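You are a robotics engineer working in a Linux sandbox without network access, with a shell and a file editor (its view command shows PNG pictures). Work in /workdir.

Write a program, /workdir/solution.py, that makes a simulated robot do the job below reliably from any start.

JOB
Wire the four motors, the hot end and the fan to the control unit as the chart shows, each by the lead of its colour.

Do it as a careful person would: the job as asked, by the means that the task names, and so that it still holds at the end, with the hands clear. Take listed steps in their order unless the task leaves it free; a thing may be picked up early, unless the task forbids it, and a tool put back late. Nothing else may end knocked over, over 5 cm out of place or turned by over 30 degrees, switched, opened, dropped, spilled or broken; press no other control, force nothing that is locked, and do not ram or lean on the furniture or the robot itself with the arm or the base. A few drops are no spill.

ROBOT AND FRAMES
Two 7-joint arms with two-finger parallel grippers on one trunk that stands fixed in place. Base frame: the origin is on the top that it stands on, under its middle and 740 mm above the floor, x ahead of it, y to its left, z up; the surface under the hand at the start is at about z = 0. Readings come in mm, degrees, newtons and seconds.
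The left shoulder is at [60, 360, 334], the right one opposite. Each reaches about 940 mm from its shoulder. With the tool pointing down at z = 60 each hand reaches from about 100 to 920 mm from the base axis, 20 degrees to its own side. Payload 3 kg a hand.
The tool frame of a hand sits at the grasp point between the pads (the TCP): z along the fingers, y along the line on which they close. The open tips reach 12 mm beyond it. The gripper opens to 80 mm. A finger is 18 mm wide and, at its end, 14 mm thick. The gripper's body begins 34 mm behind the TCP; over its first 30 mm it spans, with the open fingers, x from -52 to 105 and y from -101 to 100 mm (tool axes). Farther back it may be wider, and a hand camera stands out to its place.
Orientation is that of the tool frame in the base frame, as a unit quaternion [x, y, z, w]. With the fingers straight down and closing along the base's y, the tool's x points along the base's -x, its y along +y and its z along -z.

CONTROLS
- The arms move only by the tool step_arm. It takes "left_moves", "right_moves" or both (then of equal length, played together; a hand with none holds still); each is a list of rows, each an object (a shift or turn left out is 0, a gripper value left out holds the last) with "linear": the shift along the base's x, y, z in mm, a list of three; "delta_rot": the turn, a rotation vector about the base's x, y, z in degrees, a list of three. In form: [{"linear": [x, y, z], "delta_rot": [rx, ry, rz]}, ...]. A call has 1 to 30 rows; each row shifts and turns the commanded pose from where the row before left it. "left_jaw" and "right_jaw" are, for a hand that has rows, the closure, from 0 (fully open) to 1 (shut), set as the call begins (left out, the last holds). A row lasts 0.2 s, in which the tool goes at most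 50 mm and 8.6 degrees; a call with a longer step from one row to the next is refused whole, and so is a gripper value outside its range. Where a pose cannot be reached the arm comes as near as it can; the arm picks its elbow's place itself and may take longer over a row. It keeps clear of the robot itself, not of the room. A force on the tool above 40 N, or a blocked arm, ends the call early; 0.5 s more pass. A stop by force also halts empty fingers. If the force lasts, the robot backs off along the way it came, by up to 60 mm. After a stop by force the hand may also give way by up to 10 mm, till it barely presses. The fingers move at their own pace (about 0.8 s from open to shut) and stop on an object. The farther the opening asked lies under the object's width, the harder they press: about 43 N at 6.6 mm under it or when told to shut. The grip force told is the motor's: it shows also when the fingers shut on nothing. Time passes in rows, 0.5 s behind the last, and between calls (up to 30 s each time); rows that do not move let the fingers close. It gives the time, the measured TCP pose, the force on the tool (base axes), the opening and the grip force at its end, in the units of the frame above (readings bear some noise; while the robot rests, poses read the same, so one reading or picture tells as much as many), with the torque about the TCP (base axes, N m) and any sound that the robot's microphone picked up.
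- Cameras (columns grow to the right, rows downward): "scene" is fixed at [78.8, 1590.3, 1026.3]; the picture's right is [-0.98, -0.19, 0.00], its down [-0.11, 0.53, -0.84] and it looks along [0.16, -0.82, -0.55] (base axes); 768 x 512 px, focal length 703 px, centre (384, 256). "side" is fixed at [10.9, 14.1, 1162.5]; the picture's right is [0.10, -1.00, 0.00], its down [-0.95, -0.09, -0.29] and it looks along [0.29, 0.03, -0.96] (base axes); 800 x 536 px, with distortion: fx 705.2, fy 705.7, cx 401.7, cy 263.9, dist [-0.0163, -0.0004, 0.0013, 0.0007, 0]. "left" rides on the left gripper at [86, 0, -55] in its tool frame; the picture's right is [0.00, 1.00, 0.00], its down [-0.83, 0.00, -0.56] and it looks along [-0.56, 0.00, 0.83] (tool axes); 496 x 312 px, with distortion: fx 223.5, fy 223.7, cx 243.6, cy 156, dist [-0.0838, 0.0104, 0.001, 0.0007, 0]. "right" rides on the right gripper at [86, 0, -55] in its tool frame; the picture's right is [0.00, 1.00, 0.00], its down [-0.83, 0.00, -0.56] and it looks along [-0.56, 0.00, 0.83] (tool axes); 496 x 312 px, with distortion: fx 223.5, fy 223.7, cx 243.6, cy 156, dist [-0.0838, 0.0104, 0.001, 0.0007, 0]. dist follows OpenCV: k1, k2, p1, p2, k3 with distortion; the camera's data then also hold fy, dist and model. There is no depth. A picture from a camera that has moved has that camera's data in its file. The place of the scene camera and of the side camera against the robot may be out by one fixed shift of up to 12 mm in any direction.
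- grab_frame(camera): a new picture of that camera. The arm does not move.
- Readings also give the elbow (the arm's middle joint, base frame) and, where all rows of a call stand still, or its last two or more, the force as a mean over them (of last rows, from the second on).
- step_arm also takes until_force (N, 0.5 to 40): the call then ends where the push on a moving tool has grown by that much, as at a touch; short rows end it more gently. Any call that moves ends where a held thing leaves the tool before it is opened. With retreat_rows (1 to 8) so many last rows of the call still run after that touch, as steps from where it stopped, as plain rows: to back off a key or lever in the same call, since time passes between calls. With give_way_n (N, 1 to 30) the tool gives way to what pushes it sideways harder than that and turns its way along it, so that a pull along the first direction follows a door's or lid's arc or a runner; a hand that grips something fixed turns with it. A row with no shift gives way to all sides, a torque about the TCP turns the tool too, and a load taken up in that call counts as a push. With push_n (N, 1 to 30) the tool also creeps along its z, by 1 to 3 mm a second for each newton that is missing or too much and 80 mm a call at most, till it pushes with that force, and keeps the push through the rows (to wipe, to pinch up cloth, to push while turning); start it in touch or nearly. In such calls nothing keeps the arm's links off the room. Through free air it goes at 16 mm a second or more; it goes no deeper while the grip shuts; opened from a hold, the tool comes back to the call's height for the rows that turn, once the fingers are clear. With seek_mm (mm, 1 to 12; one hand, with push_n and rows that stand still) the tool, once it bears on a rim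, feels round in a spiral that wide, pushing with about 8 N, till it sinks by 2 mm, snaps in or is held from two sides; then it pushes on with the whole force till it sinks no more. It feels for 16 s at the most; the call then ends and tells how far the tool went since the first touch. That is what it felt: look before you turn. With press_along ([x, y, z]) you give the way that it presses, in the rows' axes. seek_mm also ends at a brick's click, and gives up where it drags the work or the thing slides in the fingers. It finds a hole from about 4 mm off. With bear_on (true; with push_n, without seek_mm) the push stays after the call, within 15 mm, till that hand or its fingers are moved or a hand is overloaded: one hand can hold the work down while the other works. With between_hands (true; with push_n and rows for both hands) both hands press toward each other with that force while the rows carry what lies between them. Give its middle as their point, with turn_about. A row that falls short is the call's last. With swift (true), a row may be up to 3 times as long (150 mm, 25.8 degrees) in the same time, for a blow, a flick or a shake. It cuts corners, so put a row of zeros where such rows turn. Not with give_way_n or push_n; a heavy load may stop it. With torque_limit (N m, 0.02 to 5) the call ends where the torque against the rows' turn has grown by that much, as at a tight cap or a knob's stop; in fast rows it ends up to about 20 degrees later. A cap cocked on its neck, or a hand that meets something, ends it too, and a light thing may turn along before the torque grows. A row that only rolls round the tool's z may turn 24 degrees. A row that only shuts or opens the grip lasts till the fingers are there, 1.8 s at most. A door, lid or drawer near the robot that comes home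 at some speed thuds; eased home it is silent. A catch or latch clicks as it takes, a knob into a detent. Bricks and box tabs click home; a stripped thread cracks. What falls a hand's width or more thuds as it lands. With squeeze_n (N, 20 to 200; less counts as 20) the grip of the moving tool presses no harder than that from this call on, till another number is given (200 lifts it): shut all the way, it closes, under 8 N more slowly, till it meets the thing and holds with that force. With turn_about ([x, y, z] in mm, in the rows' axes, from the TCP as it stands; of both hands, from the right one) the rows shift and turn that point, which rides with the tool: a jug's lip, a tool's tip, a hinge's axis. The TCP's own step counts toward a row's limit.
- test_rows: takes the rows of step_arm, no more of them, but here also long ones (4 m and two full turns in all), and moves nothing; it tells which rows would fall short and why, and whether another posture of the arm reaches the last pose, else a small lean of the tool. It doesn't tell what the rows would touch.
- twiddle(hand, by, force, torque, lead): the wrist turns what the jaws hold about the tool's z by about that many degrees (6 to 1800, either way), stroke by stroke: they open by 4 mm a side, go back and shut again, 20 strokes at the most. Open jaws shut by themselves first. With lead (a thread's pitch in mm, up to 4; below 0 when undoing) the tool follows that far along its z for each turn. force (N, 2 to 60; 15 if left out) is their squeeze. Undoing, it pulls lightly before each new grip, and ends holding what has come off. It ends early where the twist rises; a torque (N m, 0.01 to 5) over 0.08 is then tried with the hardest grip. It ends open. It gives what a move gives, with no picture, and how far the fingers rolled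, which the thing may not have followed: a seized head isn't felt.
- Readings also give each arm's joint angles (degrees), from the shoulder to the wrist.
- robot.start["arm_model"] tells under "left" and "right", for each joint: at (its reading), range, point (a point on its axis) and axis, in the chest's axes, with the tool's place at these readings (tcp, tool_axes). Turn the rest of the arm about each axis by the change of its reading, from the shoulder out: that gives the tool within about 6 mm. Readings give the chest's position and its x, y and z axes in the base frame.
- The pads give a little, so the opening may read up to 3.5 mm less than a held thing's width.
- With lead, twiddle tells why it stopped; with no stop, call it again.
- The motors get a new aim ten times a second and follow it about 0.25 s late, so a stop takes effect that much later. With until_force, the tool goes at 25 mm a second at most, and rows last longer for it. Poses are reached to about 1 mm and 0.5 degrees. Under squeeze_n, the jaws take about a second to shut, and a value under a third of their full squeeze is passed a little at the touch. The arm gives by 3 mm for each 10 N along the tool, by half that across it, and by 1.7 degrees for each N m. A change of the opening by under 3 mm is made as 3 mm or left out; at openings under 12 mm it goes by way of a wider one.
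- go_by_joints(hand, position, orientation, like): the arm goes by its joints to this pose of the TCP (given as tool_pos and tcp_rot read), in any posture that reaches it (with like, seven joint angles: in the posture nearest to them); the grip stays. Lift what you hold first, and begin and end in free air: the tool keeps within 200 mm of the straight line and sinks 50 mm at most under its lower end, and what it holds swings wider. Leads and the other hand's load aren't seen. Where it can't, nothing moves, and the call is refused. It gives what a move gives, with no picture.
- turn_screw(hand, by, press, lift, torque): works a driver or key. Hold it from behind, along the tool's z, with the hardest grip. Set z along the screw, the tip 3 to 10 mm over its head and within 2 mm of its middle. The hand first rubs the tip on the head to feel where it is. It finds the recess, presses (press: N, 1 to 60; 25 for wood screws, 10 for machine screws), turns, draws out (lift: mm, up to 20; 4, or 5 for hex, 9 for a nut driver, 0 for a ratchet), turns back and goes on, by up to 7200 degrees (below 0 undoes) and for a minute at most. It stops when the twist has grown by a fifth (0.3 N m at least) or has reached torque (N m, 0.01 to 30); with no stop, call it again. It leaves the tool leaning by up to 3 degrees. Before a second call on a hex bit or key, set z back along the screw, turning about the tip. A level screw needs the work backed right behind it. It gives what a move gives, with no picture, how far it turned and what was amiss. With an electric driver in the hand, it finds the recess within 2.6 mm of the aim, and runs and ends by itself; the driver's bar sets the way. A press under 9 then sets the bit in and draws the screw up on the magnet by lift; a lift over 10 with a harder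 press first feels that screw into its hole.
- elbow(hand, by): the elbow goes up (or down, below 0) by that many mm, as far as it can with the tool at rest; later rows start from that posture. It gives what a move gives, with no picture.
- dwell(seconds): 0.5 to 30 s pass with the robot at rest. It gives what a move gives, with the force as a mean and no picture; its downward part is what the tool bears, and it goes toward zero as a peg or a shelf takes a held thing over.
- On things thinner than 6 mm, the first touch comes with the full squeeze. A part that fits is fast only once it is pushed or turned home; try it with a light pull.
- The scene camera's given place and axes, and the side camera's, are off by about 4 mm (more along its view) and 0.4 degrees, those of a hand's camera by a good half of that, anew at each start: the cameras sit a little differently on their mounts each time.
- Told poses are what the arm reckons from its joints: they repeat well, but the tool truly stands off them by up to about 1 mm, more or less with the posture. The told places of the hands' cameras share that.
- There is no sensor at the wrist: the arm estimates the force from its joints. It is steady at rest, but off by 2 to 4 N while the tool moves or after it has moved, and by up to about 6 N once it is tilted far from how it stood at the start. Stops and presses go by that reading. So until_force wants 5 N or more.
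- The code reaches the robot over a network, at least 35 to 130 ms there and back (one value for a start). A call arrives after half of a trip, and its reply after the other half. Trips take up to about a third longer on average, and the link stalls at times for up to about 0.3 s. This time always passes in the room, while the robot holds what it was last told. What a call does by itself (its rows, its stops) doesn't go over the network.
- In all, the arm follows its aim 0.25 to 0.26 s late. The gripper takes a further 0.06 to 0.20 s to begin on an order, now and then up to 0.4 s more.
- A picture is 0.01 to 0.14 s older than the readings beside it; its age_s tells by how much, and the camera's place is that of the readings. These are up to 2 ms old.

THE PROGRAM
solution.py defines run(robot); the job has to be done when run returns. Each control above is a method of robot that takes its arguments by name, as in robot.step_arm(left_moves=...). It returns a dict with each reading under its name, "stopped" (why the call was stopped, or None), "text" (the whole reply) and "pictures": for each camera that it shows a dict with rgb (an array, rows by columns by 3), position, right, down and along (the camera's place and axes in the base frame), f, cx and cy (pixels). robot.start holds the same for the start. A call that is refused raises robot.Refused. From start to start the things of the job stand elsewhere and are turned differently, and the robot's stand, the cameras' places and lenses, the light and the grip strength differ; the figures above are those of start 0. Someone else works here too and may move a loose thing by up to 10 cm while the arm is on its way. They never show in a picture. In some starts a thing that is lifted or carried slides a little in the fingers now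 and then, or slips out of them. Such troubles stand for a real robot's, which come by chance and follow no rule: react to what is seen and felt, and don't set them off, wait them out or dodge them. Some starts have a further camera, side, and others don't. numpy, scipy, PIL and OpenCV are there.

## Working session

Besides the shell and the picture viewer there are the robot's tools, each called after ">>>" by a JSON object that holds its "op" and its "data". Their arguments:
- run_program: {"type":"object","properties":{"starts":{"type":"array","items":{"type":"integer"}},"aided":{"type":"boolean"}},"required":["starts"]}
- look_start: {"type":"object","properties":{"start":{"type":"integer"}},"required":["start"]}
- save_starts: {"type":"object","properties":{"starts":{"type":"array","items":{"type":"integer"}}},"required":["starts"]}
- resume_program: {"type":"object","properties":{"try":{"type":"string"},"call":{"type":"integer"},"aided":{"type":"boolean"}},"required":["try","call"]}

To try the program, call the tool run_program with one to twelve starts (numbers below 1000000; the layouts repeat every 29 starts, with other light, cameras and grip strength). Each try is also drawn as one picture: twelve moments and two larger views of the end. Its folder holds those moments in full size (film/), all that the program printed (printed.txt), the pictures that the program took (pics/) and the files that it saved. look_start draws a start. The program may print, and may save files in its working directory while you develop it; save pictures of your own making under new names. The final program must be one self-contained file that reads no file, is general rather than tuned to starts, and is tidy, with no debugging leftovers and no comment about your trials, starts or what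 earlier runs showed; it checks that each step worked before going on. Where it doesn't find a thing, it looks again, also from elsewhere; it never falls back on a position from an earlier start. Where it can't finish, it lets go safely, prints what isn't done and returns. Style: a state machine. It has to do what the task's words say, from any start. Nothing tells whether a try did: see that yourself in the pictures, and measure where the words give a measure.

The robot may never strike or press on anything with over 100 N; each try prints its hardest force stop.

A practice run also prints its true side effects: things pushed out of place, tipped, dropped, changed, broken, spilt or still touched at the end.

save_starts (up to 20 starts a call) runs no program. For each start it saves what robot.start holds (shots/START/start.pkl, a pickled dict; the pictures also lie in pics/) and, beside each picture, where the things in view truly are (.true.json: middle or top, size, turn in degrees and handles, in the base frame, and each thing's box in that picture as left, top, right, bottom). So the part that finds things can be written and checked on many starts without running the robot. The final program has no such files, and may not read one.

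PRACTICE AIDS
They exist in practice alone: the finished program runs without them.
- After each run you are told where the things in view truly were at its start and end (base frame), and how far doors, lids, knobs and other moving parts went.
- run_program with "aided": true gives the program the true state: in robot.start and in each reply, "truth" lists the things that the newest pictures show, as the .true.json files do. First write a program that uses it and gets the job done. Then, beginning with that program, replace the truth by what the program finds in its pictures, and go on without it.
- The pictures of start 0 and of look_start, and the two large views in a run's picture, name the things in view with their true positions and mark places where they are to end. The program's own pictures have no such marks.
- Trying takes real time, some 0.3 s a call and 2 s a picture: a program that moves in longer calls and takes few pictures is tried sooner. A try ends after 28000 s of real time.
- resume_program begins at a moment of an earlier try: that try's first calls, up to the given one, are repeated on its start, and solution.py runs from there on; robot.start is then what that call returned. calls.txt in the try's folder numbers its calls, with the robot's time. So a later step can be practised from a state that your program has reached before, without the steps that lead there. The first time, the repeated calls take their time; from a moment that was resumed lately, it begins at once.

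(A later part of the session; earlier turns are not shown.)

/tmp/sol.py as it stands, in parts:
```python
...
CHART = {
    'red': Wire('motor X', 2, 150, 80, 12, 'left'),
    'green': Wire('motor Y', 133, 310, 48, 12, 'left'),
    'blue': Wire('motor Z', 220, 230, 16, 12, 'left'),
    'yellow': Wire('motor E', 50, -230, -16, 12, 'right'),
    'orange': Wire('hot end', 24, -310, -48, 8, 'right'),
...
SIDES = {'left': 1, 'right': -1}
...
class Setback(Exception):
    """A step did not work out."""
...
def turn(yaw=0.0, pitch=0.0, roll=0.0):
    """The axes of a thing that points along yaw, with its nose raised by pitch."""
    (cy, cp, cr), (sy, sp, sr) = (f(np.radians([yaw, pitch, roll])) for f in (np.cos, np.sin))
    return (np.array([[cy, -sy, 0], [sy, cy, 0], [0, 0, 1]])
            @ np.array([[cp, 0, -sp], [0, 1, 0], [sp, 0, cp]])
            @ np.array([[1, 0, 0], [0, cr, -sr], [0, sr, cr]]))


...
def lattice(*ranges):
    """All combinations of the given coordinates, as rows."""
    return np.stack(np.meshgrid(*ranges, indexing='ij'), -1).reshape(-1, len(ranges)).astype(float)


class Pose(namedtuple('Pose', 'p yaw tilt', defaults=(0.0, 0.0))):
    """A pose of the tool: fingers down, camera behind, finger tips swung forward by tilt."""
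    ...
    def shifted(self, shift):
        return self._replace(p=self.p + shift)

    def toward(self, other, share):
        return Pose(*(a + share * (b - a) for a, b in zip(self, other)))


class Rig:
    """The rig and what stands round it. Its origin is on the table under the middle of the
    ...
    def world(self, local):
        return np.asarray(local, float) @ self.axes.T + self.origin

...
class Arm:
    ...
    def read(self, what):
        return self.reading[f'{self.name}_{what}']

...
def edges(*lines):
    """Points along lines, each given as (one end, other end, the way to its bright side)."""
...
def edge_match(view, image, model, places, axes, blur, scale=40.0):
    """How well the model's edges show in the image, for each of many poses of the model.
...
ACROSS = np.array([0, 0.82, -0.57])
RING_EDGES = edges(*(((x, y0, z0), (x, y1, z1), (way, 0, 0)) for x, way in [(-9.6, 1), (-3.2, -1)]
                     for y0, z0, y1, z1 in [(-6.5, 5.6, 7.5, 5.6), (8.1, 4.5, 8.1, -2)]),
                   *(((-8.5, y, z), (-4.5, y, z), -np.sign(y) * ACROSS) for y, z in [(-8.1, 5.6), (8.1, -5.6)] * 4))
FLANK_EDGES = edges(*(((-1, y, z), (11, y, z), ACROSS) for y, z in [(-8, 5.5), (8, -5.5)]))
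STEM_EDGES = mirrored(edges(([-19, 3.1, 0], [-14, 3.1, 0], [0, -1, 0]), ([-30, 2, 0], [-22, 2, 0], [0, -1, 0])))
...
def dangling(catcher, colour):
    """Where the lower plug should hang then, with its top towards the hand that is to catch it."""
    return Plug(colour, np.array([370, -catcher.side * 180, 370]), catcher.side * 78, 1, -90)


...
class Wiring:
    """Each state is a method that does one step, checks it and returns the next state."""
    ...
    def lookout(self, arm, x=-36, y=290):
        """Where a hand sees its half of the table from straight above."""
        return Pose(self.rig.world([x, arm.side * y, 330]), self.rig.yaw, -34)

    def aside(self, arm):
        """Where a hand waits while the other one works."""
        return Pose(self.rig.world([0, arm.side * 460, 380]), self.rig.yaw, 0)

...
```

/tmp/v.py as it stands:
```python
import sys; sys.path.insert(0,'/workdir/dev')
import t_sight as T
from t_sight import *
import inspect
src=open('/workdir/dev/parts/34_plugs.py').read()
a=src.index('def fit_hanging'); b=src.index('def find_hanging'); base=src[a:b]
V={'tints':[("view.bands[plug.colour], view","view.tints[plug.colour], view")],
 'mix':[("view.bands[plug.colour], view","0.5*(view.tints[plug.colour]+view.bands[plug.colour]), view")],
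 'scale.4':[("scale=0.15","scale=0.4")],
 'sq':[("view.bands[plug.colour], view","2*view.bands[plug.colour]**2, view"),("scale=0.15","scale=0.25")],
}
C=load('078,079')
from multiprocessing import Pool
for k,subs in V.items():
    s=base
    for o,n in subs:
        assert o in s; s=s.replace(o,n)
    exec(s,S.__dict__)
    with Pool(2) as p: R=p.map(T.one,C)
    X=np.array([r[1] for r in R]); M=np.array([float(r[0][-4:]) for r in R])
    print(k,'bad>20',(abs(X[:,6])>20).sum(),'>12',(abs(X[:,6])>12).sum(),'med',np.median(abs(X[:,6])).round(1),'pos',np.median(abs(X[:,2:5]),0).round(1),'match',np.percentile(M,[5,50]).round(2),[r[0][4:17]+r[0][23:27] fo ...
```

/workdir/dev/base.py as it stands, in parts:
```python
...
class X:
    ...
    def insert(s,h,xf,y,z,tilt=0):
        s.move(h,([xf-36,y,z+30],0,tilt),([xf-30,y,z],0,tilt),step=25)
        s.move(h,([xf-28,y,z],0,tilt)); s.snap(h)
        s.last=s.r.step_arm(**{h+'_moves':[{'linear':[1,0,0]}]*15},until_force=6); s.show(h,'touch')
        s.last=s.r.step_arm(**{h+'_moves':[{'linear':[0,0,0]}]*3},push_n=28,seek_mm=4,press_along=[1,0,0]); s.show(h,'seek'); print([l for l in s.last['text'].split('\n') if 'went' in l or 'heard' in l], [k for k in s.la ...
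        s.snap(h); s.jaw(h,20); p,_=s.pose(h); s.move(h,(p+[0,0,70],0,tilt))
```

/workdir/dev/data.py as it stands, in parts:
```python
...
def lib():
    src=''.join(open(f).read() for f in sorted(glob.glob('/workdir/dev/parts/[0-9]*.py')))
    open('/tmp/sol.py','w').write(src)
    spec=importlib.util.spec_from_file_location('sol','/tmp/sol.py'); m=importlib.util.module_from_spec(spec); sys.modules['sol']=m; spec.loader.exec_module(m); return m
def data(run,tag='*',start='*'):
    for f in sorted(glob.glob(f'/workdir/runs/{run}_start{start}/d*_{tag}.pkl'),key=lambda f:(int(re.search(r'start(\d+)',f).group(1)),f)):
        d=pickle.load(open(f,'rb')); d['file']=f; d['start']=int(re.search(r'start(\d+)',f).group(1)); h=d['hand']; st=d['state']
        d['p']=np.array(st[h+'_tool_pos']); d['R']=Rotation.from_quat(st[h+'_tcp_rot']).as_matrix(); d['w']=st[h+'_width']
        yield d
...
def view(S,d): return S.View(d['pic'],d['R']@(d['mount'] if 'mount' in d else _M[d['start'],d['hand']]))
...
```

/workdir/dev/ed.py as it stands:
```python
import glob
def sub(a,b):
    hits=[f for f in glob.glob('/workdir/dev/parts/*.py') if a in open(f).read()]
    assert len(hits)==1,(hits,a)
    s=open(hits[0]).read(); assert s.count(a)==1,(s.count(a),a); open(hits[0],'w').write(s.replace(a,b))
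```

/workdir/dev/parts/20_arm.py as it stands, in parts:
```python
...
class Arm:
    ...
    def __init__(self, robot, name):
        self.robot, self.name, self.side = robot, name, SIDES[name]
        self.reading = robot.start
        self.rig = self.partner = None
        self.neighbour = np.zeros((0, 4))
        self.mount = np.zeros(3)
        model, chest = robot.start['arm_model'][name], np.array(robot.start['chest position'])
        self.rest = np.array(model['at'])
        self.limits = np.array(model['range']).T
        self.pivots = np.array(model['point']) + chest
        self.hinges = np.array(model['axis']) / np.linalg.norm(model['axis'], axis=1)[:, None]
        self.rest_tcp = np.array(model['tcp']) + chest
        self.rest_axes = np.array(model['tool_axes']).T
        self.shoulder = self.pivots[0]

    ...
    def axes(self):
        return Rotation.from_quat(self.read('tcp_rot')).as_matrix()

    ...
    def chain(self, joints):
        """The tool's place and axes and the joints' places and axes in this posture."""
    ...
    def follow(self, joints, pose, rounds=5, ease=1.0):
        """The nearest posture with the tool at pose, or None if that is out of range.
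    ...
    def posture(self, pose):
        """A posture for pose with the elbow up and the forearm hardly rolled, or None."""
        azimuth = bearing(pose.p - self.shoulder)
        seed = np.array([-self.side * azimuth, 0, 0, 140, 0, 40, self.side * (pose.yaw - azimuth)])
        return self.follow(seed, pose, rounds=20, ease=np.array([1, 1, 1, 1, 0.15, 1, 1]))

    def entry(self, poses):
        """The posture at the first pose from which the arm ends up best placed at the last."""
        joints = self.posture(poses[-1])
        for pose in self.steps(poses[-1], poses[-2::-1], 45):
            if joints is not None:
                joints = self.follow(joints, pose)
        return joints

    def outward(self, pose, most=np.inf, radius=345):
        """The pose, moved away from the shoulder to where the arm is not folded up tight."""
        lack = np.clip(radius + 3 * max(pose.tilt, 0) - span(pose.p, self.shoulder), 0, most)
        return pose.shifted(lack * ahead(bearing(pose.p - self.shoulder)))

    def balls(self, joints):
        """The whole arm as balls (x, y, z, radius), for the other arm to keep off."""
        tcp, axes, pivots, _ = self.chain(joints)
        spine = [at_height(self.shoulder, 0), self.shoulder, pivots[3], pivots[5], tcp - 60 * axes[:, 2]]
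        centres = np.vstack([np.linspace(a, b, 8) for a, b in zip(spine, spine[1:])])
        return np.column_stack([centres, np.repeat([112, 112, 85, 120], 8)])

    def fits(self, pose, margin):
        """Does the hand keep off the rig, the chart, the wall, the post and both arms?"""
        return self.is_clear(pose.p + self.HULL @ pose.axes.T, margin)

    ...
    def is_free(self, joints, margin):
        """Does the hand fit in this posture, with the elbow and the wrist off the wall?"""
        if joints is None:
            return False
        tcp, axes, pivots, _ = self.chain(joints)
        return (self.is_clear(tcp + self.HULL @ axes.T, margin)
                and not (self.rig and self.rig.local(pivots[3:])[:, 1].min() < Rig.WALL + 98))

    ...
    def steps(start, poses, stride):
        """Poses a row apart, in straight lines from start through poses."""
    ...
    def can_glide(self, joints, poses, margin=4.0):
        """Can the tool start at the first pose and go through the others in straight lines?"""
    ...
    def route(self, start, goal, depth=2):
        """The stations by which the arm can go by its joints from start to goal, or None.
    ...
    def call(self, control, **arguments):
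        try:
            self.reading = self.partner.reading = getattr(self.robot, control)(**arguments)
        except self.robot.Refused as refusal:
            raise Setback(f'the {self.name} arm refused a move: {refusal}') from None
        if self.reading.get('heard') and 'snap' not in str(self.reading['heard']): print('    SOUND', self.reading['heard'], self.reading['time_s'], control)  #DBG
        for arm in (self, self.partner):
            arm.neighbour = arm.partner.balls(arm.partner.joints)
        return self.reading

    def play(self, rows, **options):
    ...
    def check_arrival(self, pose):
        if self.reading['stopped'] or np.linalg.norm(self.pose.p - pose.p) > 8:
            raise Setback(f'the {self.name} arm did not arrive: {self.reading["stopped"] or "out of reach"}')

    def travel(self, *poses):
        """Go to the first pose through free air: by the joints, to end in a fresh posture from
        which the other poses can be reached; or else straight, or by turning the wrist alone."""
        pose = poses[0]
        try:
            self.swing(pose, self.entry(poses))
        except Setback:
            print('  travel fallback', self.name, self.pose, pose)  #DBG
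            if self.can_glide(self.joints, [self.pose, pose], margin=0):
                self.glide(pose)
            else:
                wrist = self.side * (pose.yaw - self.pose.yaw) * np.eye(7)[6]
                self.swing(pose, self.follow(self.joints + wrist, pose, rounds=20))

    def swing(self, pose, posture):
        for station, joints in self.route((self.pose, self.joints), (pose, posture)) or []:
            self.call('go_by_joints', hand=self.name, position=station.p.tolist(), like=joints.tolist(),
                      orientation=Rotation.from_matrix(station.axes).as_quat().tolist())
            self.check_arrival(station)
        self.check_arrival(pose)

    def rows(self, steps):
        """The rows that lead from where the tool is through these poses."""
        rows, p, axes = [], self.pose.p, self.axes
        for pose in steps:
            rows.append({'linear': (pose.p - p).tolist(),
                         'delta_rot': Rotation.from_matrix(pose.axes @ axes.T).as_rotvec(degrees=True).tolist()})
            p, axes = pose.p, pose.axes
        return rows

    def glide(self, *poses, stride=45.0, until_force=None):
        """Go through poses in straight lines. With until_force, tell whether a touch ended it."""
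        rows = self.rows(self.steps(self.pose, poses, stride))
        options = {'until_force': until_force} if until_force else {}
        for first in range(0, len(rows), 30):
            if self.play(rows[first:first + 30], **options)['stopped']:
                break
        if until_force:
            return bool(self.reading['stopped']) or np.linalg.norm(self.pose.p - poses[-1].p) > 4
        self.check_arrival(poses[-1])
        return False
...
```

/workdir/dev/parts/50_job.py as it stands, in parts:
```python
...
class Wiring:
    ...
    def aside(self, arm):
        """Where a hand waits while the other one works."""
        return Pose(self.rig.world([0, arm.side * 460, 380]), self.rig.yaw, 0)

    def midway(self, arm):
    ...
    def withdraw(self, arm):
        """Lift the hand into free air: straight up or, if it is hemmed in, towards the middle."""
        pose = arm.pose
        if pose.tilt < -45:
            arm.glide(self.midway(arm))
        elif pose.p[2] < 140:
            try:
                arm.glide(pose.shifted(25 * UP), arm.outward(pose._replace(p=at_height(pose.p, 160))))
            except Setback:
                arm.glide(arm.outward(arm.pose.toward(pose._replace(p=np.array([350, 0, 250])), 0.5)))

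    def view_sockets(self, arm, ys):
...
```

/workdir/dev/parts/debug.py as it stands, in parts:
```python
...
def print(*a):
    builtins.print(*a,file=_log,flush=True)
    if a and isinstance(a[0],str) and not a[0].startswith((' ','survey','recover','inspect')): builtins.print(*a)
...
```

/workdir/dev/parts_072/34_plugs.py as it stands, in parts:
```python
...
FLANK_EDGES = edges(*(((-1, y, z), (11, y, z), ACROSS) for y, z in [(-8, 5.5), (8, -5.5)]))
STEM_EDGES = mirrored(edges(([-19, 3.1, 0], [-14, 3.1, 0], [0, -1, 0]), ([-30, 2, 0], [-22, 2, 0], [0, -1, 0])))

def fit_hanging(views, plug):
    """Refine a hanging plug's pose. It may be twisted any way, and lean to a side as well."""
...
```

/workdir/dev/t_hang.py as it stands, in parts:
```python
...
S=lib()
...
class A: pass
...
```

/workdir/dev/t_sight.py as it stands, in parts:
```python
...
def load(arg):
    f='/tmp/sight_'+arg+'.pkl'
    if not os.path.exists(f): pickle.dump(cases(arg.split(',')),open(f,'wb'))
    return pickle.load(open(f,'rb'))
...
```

```bash
cd /workdir; python - <<'E'
s=open('/tmp/v.py').read()
a=s.index("V={"); b=s.index("C=load")
s=s[:a]+'''V={'s.8':[("scale=0.15","scale=0.8"),("0.55 *","1.15 *"),("0.3 *","0.55 *")],
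 's.4n':[("scale=0.15","scale=0.4"),("0.55 *","0.85 *"),("0.3 *","0.42 *")],
 's.4 flank':[("scale=0.15","scale=0.4"),("0.55 *","0.7 *"),("0.3 *","0.35 *"),("0.15 * edge","0.3 * edge")],
}
'''+s[b:]
open('/tmp/v.py','w').write(s)
E
time python /tmp/v.py
```

```text
s.8 bad>20 9 >12 15 med 2.7 pos [1.2 0.8 0.8] match [0.47 0.6 ] ['start747/d079 yel', 'start747/d087 yel', 'start748/d046 blu', 'start881/d085 yel', 'start881/d089 yel', 'start881/d097 yel', 'start882/d071 yel', 'start882/d075 yel', 'start886/d069 gre']
s.4n bad>20 11 >12 16 med 2.8 pos [1.2 0.8 0.8] match [0.54 0.67] ['start747/d079 yel', 'start747/d087 yel', 'start748/d046 blu', 'start878/d080 yel', 'start878/d084 yel', 'start881/d085 yel', 'start881/d089 yel', 'start881/d097 yel', 'start882/d071 yel', 'start882/d075 yel', 'start886/d069 gre']
s.4 flank bad>20 4 >12 9 med 3.1 pos [1.2 0.8 0.8] match [0.53 0.66] ['start748/d046 blu', 'start881/d097 yel', 'start882/d071 yel', 'start882/d075 yel']
real	4m10.056s
user	7m35.779s
sys	0m22.527s
```

```bash
cd /workdir; python - <<'E'
s=open('/tmp/v.py').read()
a=s.index("V={"); b=s.index("C=load")
s=s[:a]+'''T_="""    def match(view, places"""
TN="""    half = CHART[plug.colour].tongue / 2
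    FL = np.concatenate([FLANK_EDGES, edges(*(((14, y, z), (18.5, y, z), ACROSS) for y, z in [(-half, 2), (half, -2)]))], axis=1)
    def match(view, places"""
TB="""    FL = np.concatenate([FLANK_EDGES, edges(((12, -7, 5.5), (12, 7, 5.5), (1, 0, 0)), ((12, 8, 4.5), (12, 8, -4.5), (1, 0, 0)))], axis=1)
    def match(view, places"""
V={'flank.45':[("scale=0.15","scale=0.4"),("0.55 *","0.6 *"),("0.3 *","0.3 *"),("0.15 * edge","0.45 * edge")],
 'tongue':[("scale=0.15","scale=0.4"),("0.55 *","0.7 *"),("0.3 *","0.3 *"),("0.15 * edge","0.4 * edge"),("FLANK_EDGES, pl","FL, pl"),(T_,TN)],
 'bottom':[("scale=0.15","scale=0.4"),("0.55 *","0.7 *"),("0.3 *","0.3 *"),("0.15 * edge","0.4 * edge"),("FLANK_EDGES, pl","FL, pl"),(T_,TB)],
}
'''+s[b:]
open('/tmp/v.py','w').write(s)
E
time python /tmp/v.py
```

```text
flank.45 bad>20 5 >12 13 med 3.2 pos [1.2 0.7 0.7] match [0.55 0.68] ['start748/d046 blu', 'start873/d035 gre', 'start878/d092 yel', 'start881/d097 yel', 'start882/d075 yel']
tongue bad>20 3 >12 9 med 2.9 pos [1.1 0.7 0.7] match [0.54 0.67] ['start748/d046 blu', 'start874/d074 red', 'start882/d075 yel']
bottom bad>20 4 >12 7 med 2.2 pos [1.5 0.8 0.6] match [0.52 0.66] ['start747/d087 yel', 'start748/d046 blu', 'start873/d035 gre', 'start882/d075 yel']
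real	3m53.017s
user	7m3.778s
sys	0m22.475s
```

```bash
cd /workdir; python dev/t_hang.py 069,070,071,072 > /tmp/before.txt 2>&1; cat /tmp/before.txt; cat > /tmp/e.py <<'E'
import sys; sys.path.insert(0,'/workdir/dev')
from ed import sub
sub("""# A hanging plug with its corner at +y, +z towards the camera: the band round two faces, the
# body's outline, and the sleeve and the cable as they show from straight above.""",
"""# A hanging plug with its corner at +y, +z towards the camera: the band round two faces, the
# outline for each width of tongue, and the sleeve and the cable as they show from straight above.""")
sub("""FLANK_EDGES = edges(*(((-1, y, z), (11, y, z), ACROSS) for y, z in [(-8, 5.5), (8, -5.5)]))
""","""OUTLINE_EDGES = {
    tongue: edges(((12, -7, 5.5), (12, 7, 5.5), (1, 0, 0)), ((12, 8, 4.5), (12, 8, -4.5), (1, 0, 0)),
                  *(((x0, side * y, -side * z), (x1, side * y, -side * z), ACROSS)
                    for x0, x1, y, z in [(-1, 11, 8, 5.5), (14, 18.5, tongue / 2, 2)] for side in (-1, 1)))
    for tongue in (8, 12)}
""")
sub("""        return (0.55 * edge_match(view, band, RING_EDGES, places, cornered, blur, scale=0.15)
                + 0.3 * edge_match(view, band, STEM_EDGES, places, facing, blur, scale=0.15)
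                + 0.15 * edge_match(view, view.rgb, FLANK_EDGES, places, cornered, blur))
""","""        return (0.7 * edge_match(view, band, RING_EDGES, places, cornered, blur, scale=0.4)
                + 0.3 * edge_match(view, band, STEM_EDGES, places, facing, blur, scale=0.4)
                + 0.42 * edge_match(view, view.rgb, OUTLINE_EDGES[CHART[plug.colour].tongue], places, cornered, blur))
""")
E
python /tmp/e.py; python dev/t_hang.py 069,070,071,072; python dev/t_sight.py 078,079 x
```

```text
straight flat 73 mean [-0.5 -0.5 -0.5  0.8 -0.1  0.7 -0.6] sd [1.6 2.4 0.9 2.  4.9 3.1 3.4] bad 0
straight twisted 5 mean [-0.6 -0.1 -0.3  0.4  0.2  0.   0.3] sd [1.3 0.8 0.7 0.7 2.4 1.9 5.1] bad 0
leaning 67 mean [ 1.3 -0.6  1.1 -8.3 -3.7  4.2  7.1] sd [ 7.8  3.1  3.4 16.6 33.5 45.6 18.6] bad 18
straight flat 73 mean [-1.  -0.5 -0.   1.6 -0.4 -3.4 -0.4] sd [1.5 2.4 1.  1.4 2.3 2.1 3.1] bad 0
straight twisted 5 mean [-0.7 -0.1 -0.  -0.8  1.1 -0.6 -0. ] sd [1.1 0.8 0.7 1.1 1.4 1.7 4.1] bad 0
leaning 67 mean [ -0.5  -0.5   1.5  -4.5   3.1 -10.9   5. ] sd [ 7.2  3.   3.4 12.3 23.6 47.6 17.3] bad 10
078_start748/d046_sight blu tilt  13 twist    5 | err [44.4  9.  26.2] lean   -3   12 = 12 dyaw  -90 m 0.38
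079_start873/d035_sight gre tilt  20 twist  -63 | err [-2.7  1.2 -0.5] lean    9  -14 = 16 dyaw   61 m 0.64
079_start882/d071_sight yel tilt   5 twist   -3 | err [-4.1 -1.3 -1.6] lean   -0   -6 =  6 dyaw   18 m 0.67
079_start882/d075_sight yel tilt  10 twist   24 | err [-45.8   2.6  -9. ] lean  -24  -27 = 35 dyaw  -87 m 0.36
straight flat 123 mean [-1.6 -0.3 -0.1  1.9 -1.  -4.  -0.5] sd [4.5 1.  1.5 2.7 8.9 3.3 4.1] bad 1
straight twisted 21 mean [-0.3 -0.5 -0.3  0.2 -0.  -0.  -0.8] sd [1.3 0.8 0.9 1.9 3.4 1.9 4.2] bad 0
leaning 6 mean [ 6.7  1.8  4.6  0.1 -4.5 -9.1  0.7] sd [17.3  3.4  9.9  2.1 44.3  9.5  9.4] bad 2
```

```bash
cd /workdir; cat > /tmp/q.py <<'E'
import glob,re,numpy as np
import sys; sys.path.insert(0,'dev')
from t_hang import *
# estimated lean sign against truth: tongue-end offset from foot/top and centre is not given, so use tilt for small true tilts
C=pickle.load(open('/tmp/hang_069,070,071,072.pkl','rb'))
C=[c for c in C if c[1]['tilt']<=2][:24]
import re
src=open('dev/parts/34_plugs.py').read()
a=src.index('OUTLINE_EDGES = {'); b=src.index('STEM_EDGES =')
from multiprocessing import Pool
def one(c):
    ds,t=c; a=A(); a.side=S.SIDES[ds[0]['hand']]; col=t['name'].split()[0]
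    u=S.dangling(a,col); u=u._replace(p=np.array(t['centre'],float)); vs=[view(S,d) for d in ds]
    p=S.fit_hanging(vs,S.fit_hanging(vs[:2],u))
    return np.r_[(p.p-t['centre'])@S.turn(u.yaw),p.pitch+90,p.roll,p.match]
for x in (12,11.5,11,12.5):
    exec(src[a:b].replace('(12, -7',f'({x}, -7').replace('(12, 7',f'({x}, 7').replace('(12, 8',f'({x}, 8'),S.__dict__)
    with Pool(2) as p: X=np.array(p.map(one,C))
    print(x,len(X),X.mean(0),X.std(0))
E
python /tmp/q.py
```

```text
12 24 [-0.96 -0.39  0.44 -3.3   0.08  0.63] [1.83 0.98 0.97 1.92 0.94 0.07]
11.5 24 [-0.75 -0.39  0.3  -1.95  0.13  0.63] [1.77 0.97 0.93 1.57 0.73 0.07]
11 24 [-0.56 -0.39  0.17 -0.78  0.19  0.64] [1.76 0.96 0.88 1.34 0.68 0.07]
12.5 24 [-1.15 -0.39  0.57 -4.52  0.02  0.62] [1.87 0.99 0.99 2.21 1.16 0.07]
```

```bash
cd /workdir; cp -r dev/parts dev/parts_079; cat > /tmp/e.py <<'E'
import sys; sys.path.insert(0,'/workdir/dev')
from ed import sub
sub("edges(((12, -7, 5.5), (12, 7, 5.5), (1, 0, 0)), ((12, 8, 4.5), (12, 8, -4.5), (1, 0, 0)),","edges(((11, -7, 5.5), (11, 7, 5.5), (1, 0, 0)), ((11, 8, 4.5), (11, 8, -4.5), (1, 0, 0)),")
sub("""        for arm in (self, self.partner):
            arm.neighbour = arm.partner.balls(arm.partner.joints)
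        return self.reading
""","""        self.mind_partner()
        self.partner.mind_partner()
        return self.reading
""")
sub("""    def fits(self, pose, margin):
""","""    def mind_partner(self):
        \"\"\"Keep off the other arm. Where the hand is close to it already, it may come no closer.\"\"\"
        self.neighbour = self.partner.balls(self.partner.joints)
        hull = self.pose.p + self.HULL @ self.axes.T
        gaps = np.linalg.norm(hull[:, None] - self.neighbour[:, :3], axis=2).min(0)
        self.neighbour[:, 3] = np.minimum(self.neighbour[:, 3], gaps - 10)

    def fits(self, pose, margin):
""")
sub("np.linalg.norm(self.pose.p - pose.p) > 8:","np.linalg.norm(self.pose.p - pose.p) > 13:")
a=open('/workdir/dev/parts/20_arm.py').read()
old=a[a.index("    def travel(self, *poses):"):a.index("    def rows(self, steps):")]
sub(old,'''    def travel(self, *poses):
        """Go to the first pose through free air: by the joints, to end in a fresh posture from
        which the other poses can be reached; or else straight, or by turning the wrist alone."""
        pose = poses[0]
        for attempt in range(4):
            if attempt:
                self.back_off()
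            if self.swing(pose, self.entry(poses)):
                return
            print('  travel fallback', self.name, self.pose, pose)  #DBG
            if self.can_glide(self.joints, [self.pose, pose], margin=0):
                self.glide(pose)
                return
            wrist = self.side * (pose.yaw - self.pose.yaw) * np.eye(7)[6]
            if self.swing(pose, self.follow(self.joints + wrist, pose, rounds=20)):
                return
        raise Setback(f'the {self.name} arm finds no way')

    def swing(self, pose, posture):
        """Go to pose by the joints, and tell whether that worked."""
        stations = self.route((self.pose, self.joints), (pose, posture)) or []
        try:
            for station, joints in stations:
                self.call('go_by_joints', hand=self.name, position=station.p.tolist(), like=joints.tolist(),
                          orientation=Rotation.from_matrix(station.axes).as_quat().tolist())
                self.check_arrival(station)
        except Setback:
            print('  swing failed', __import__('sys').exc_info()[1])  #DBG
            return False
        return bool(stations)

    def back_off(self):
        """Take a hand that is hemmed in a little way towards the free air on its own side."""
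        here, free = self.pose, np.array([430, self.side * 300, 450])
        shifts = [shift for shift in lattice([-80, 0, 80], [-80, 0, 80], [0, 80]) if shift.any()]
        for shift in sorted(shifts, key=lambda shift: np.linalg.norm(here.p + shift - free)):
            if self.can_glide(self.joints, [here.shifted(0.3 * shift), here.shifted(shift)], margin=0):
                print('  back off', self.name, here.p, shift)  #DBG
                self.glide(here.shifted(shift))
                return
        raise Setback(f'the {self.name} arm is hemmed in')

''')
sub("""        \"\"\"Lift the hand into free air: straight up or, if it is hemmed in, towards the middle.\"\"\"""","""        \"\"\"Lift the hand into free air, straight up if it can.\"\"\"""")
sub("""                arm.glide(arm.outward(arm.pose.toward(pose._replace(p=np.array([350, 0, 250])), 0.5)))
""","""                arm.back_off()
""")
sub("""        return Pose(self.rig.world([0, arm.side * 460, 380]), self.rig.yaw, 0)
""","""        x, y, _ = self.rig.origin
        return Pose(np.array([x, max(arm.side * 500, y + Rig.WALL + 140), 380]), self.rig.yaw)
""")
E
python /tmp/e.py; dev/build.sh; cat > /tmp/q.py <<'E'
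import sys; sys.path.insert(0,'dev')
from data import *
S=lib()
st=pickle.load(open('shots/1/start.pkl','rb'))
d=list(data('079','*',871))[-1]
class Rb: start=st
job=S.Wiring(Rb); L,R=job.arms.values()
for y0 in (-160,-60,-10,40,90):
    for a in (L,R): a.rig=job.rig=S.Rig(465,y0,0)
    print(y0,[(job.aside(a).p,a.is_free(a.posture(job.aside(a)),8)) for a in (L,R)])
# the trap of 871, by the model alone
for a in (L,R): a.rig=job.rig=S.Rig(*d['rig']); a.reading=dict(d['state'])
j=np.array([71.93,24.58,0.23,111.63,-0.14,43.79,-17.76])
def put(j):
    tcp,ax,_,_=R.chain(j); R.reading['right_tool_pos']=tcp; R.reading['right_tcp_rot']=Rotation.from_matrix(ax).as_quat(); R.reading['right_joint angles']=j; R.mind_partner()
put(j)
def glide(p,**k):
    j=R.joints
    for q in R.steps(R.pose,[p],45): j=R.follow(j,q)
    put(j); print('glide',p)
R.glide=glide; R.call=lambda c,**k:(put(np.array(k['like'])),print('swing',k['position'])); R.reading['stopped']=None
R.travel(job.lookout(R))
E
python /tmp/q.py
```

```text
1774 solution.py
-160 [(array([465., 500., 380.]), True), (array([ 465., -500.,  380.]), True)]
-60 [(array([465., 500., 380.]), True), (array([ 465., -500.,  380.]), True)]
-10 [(array([465., 500., 380.]), True), (array([ 465., -490.,  380.]), True)]
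40 [(array([465., 500., 380.]), True), (array([ 465., -440.,  380.]), True)]
90 [(array([465., 500., 380.]), True), (array([ 465., -390.,  380.]), True)]
  travel fallback right Pose(p=array([249.98, 230.  , 160.01]), yaw=np.float64(90.00328792518758), tilt=np.float64(-0.0009455930865822025)) Pose(p=array([ 428.9 , -449.44,  330.  ]), yaw=np.float64(-0.03211412527706453), tilt=-34)
glide Pose(p=array([ 428.9 , -449.44,  330.  ]), yaw=np.float64(-0.03211412527706453), tilt=-34)
```

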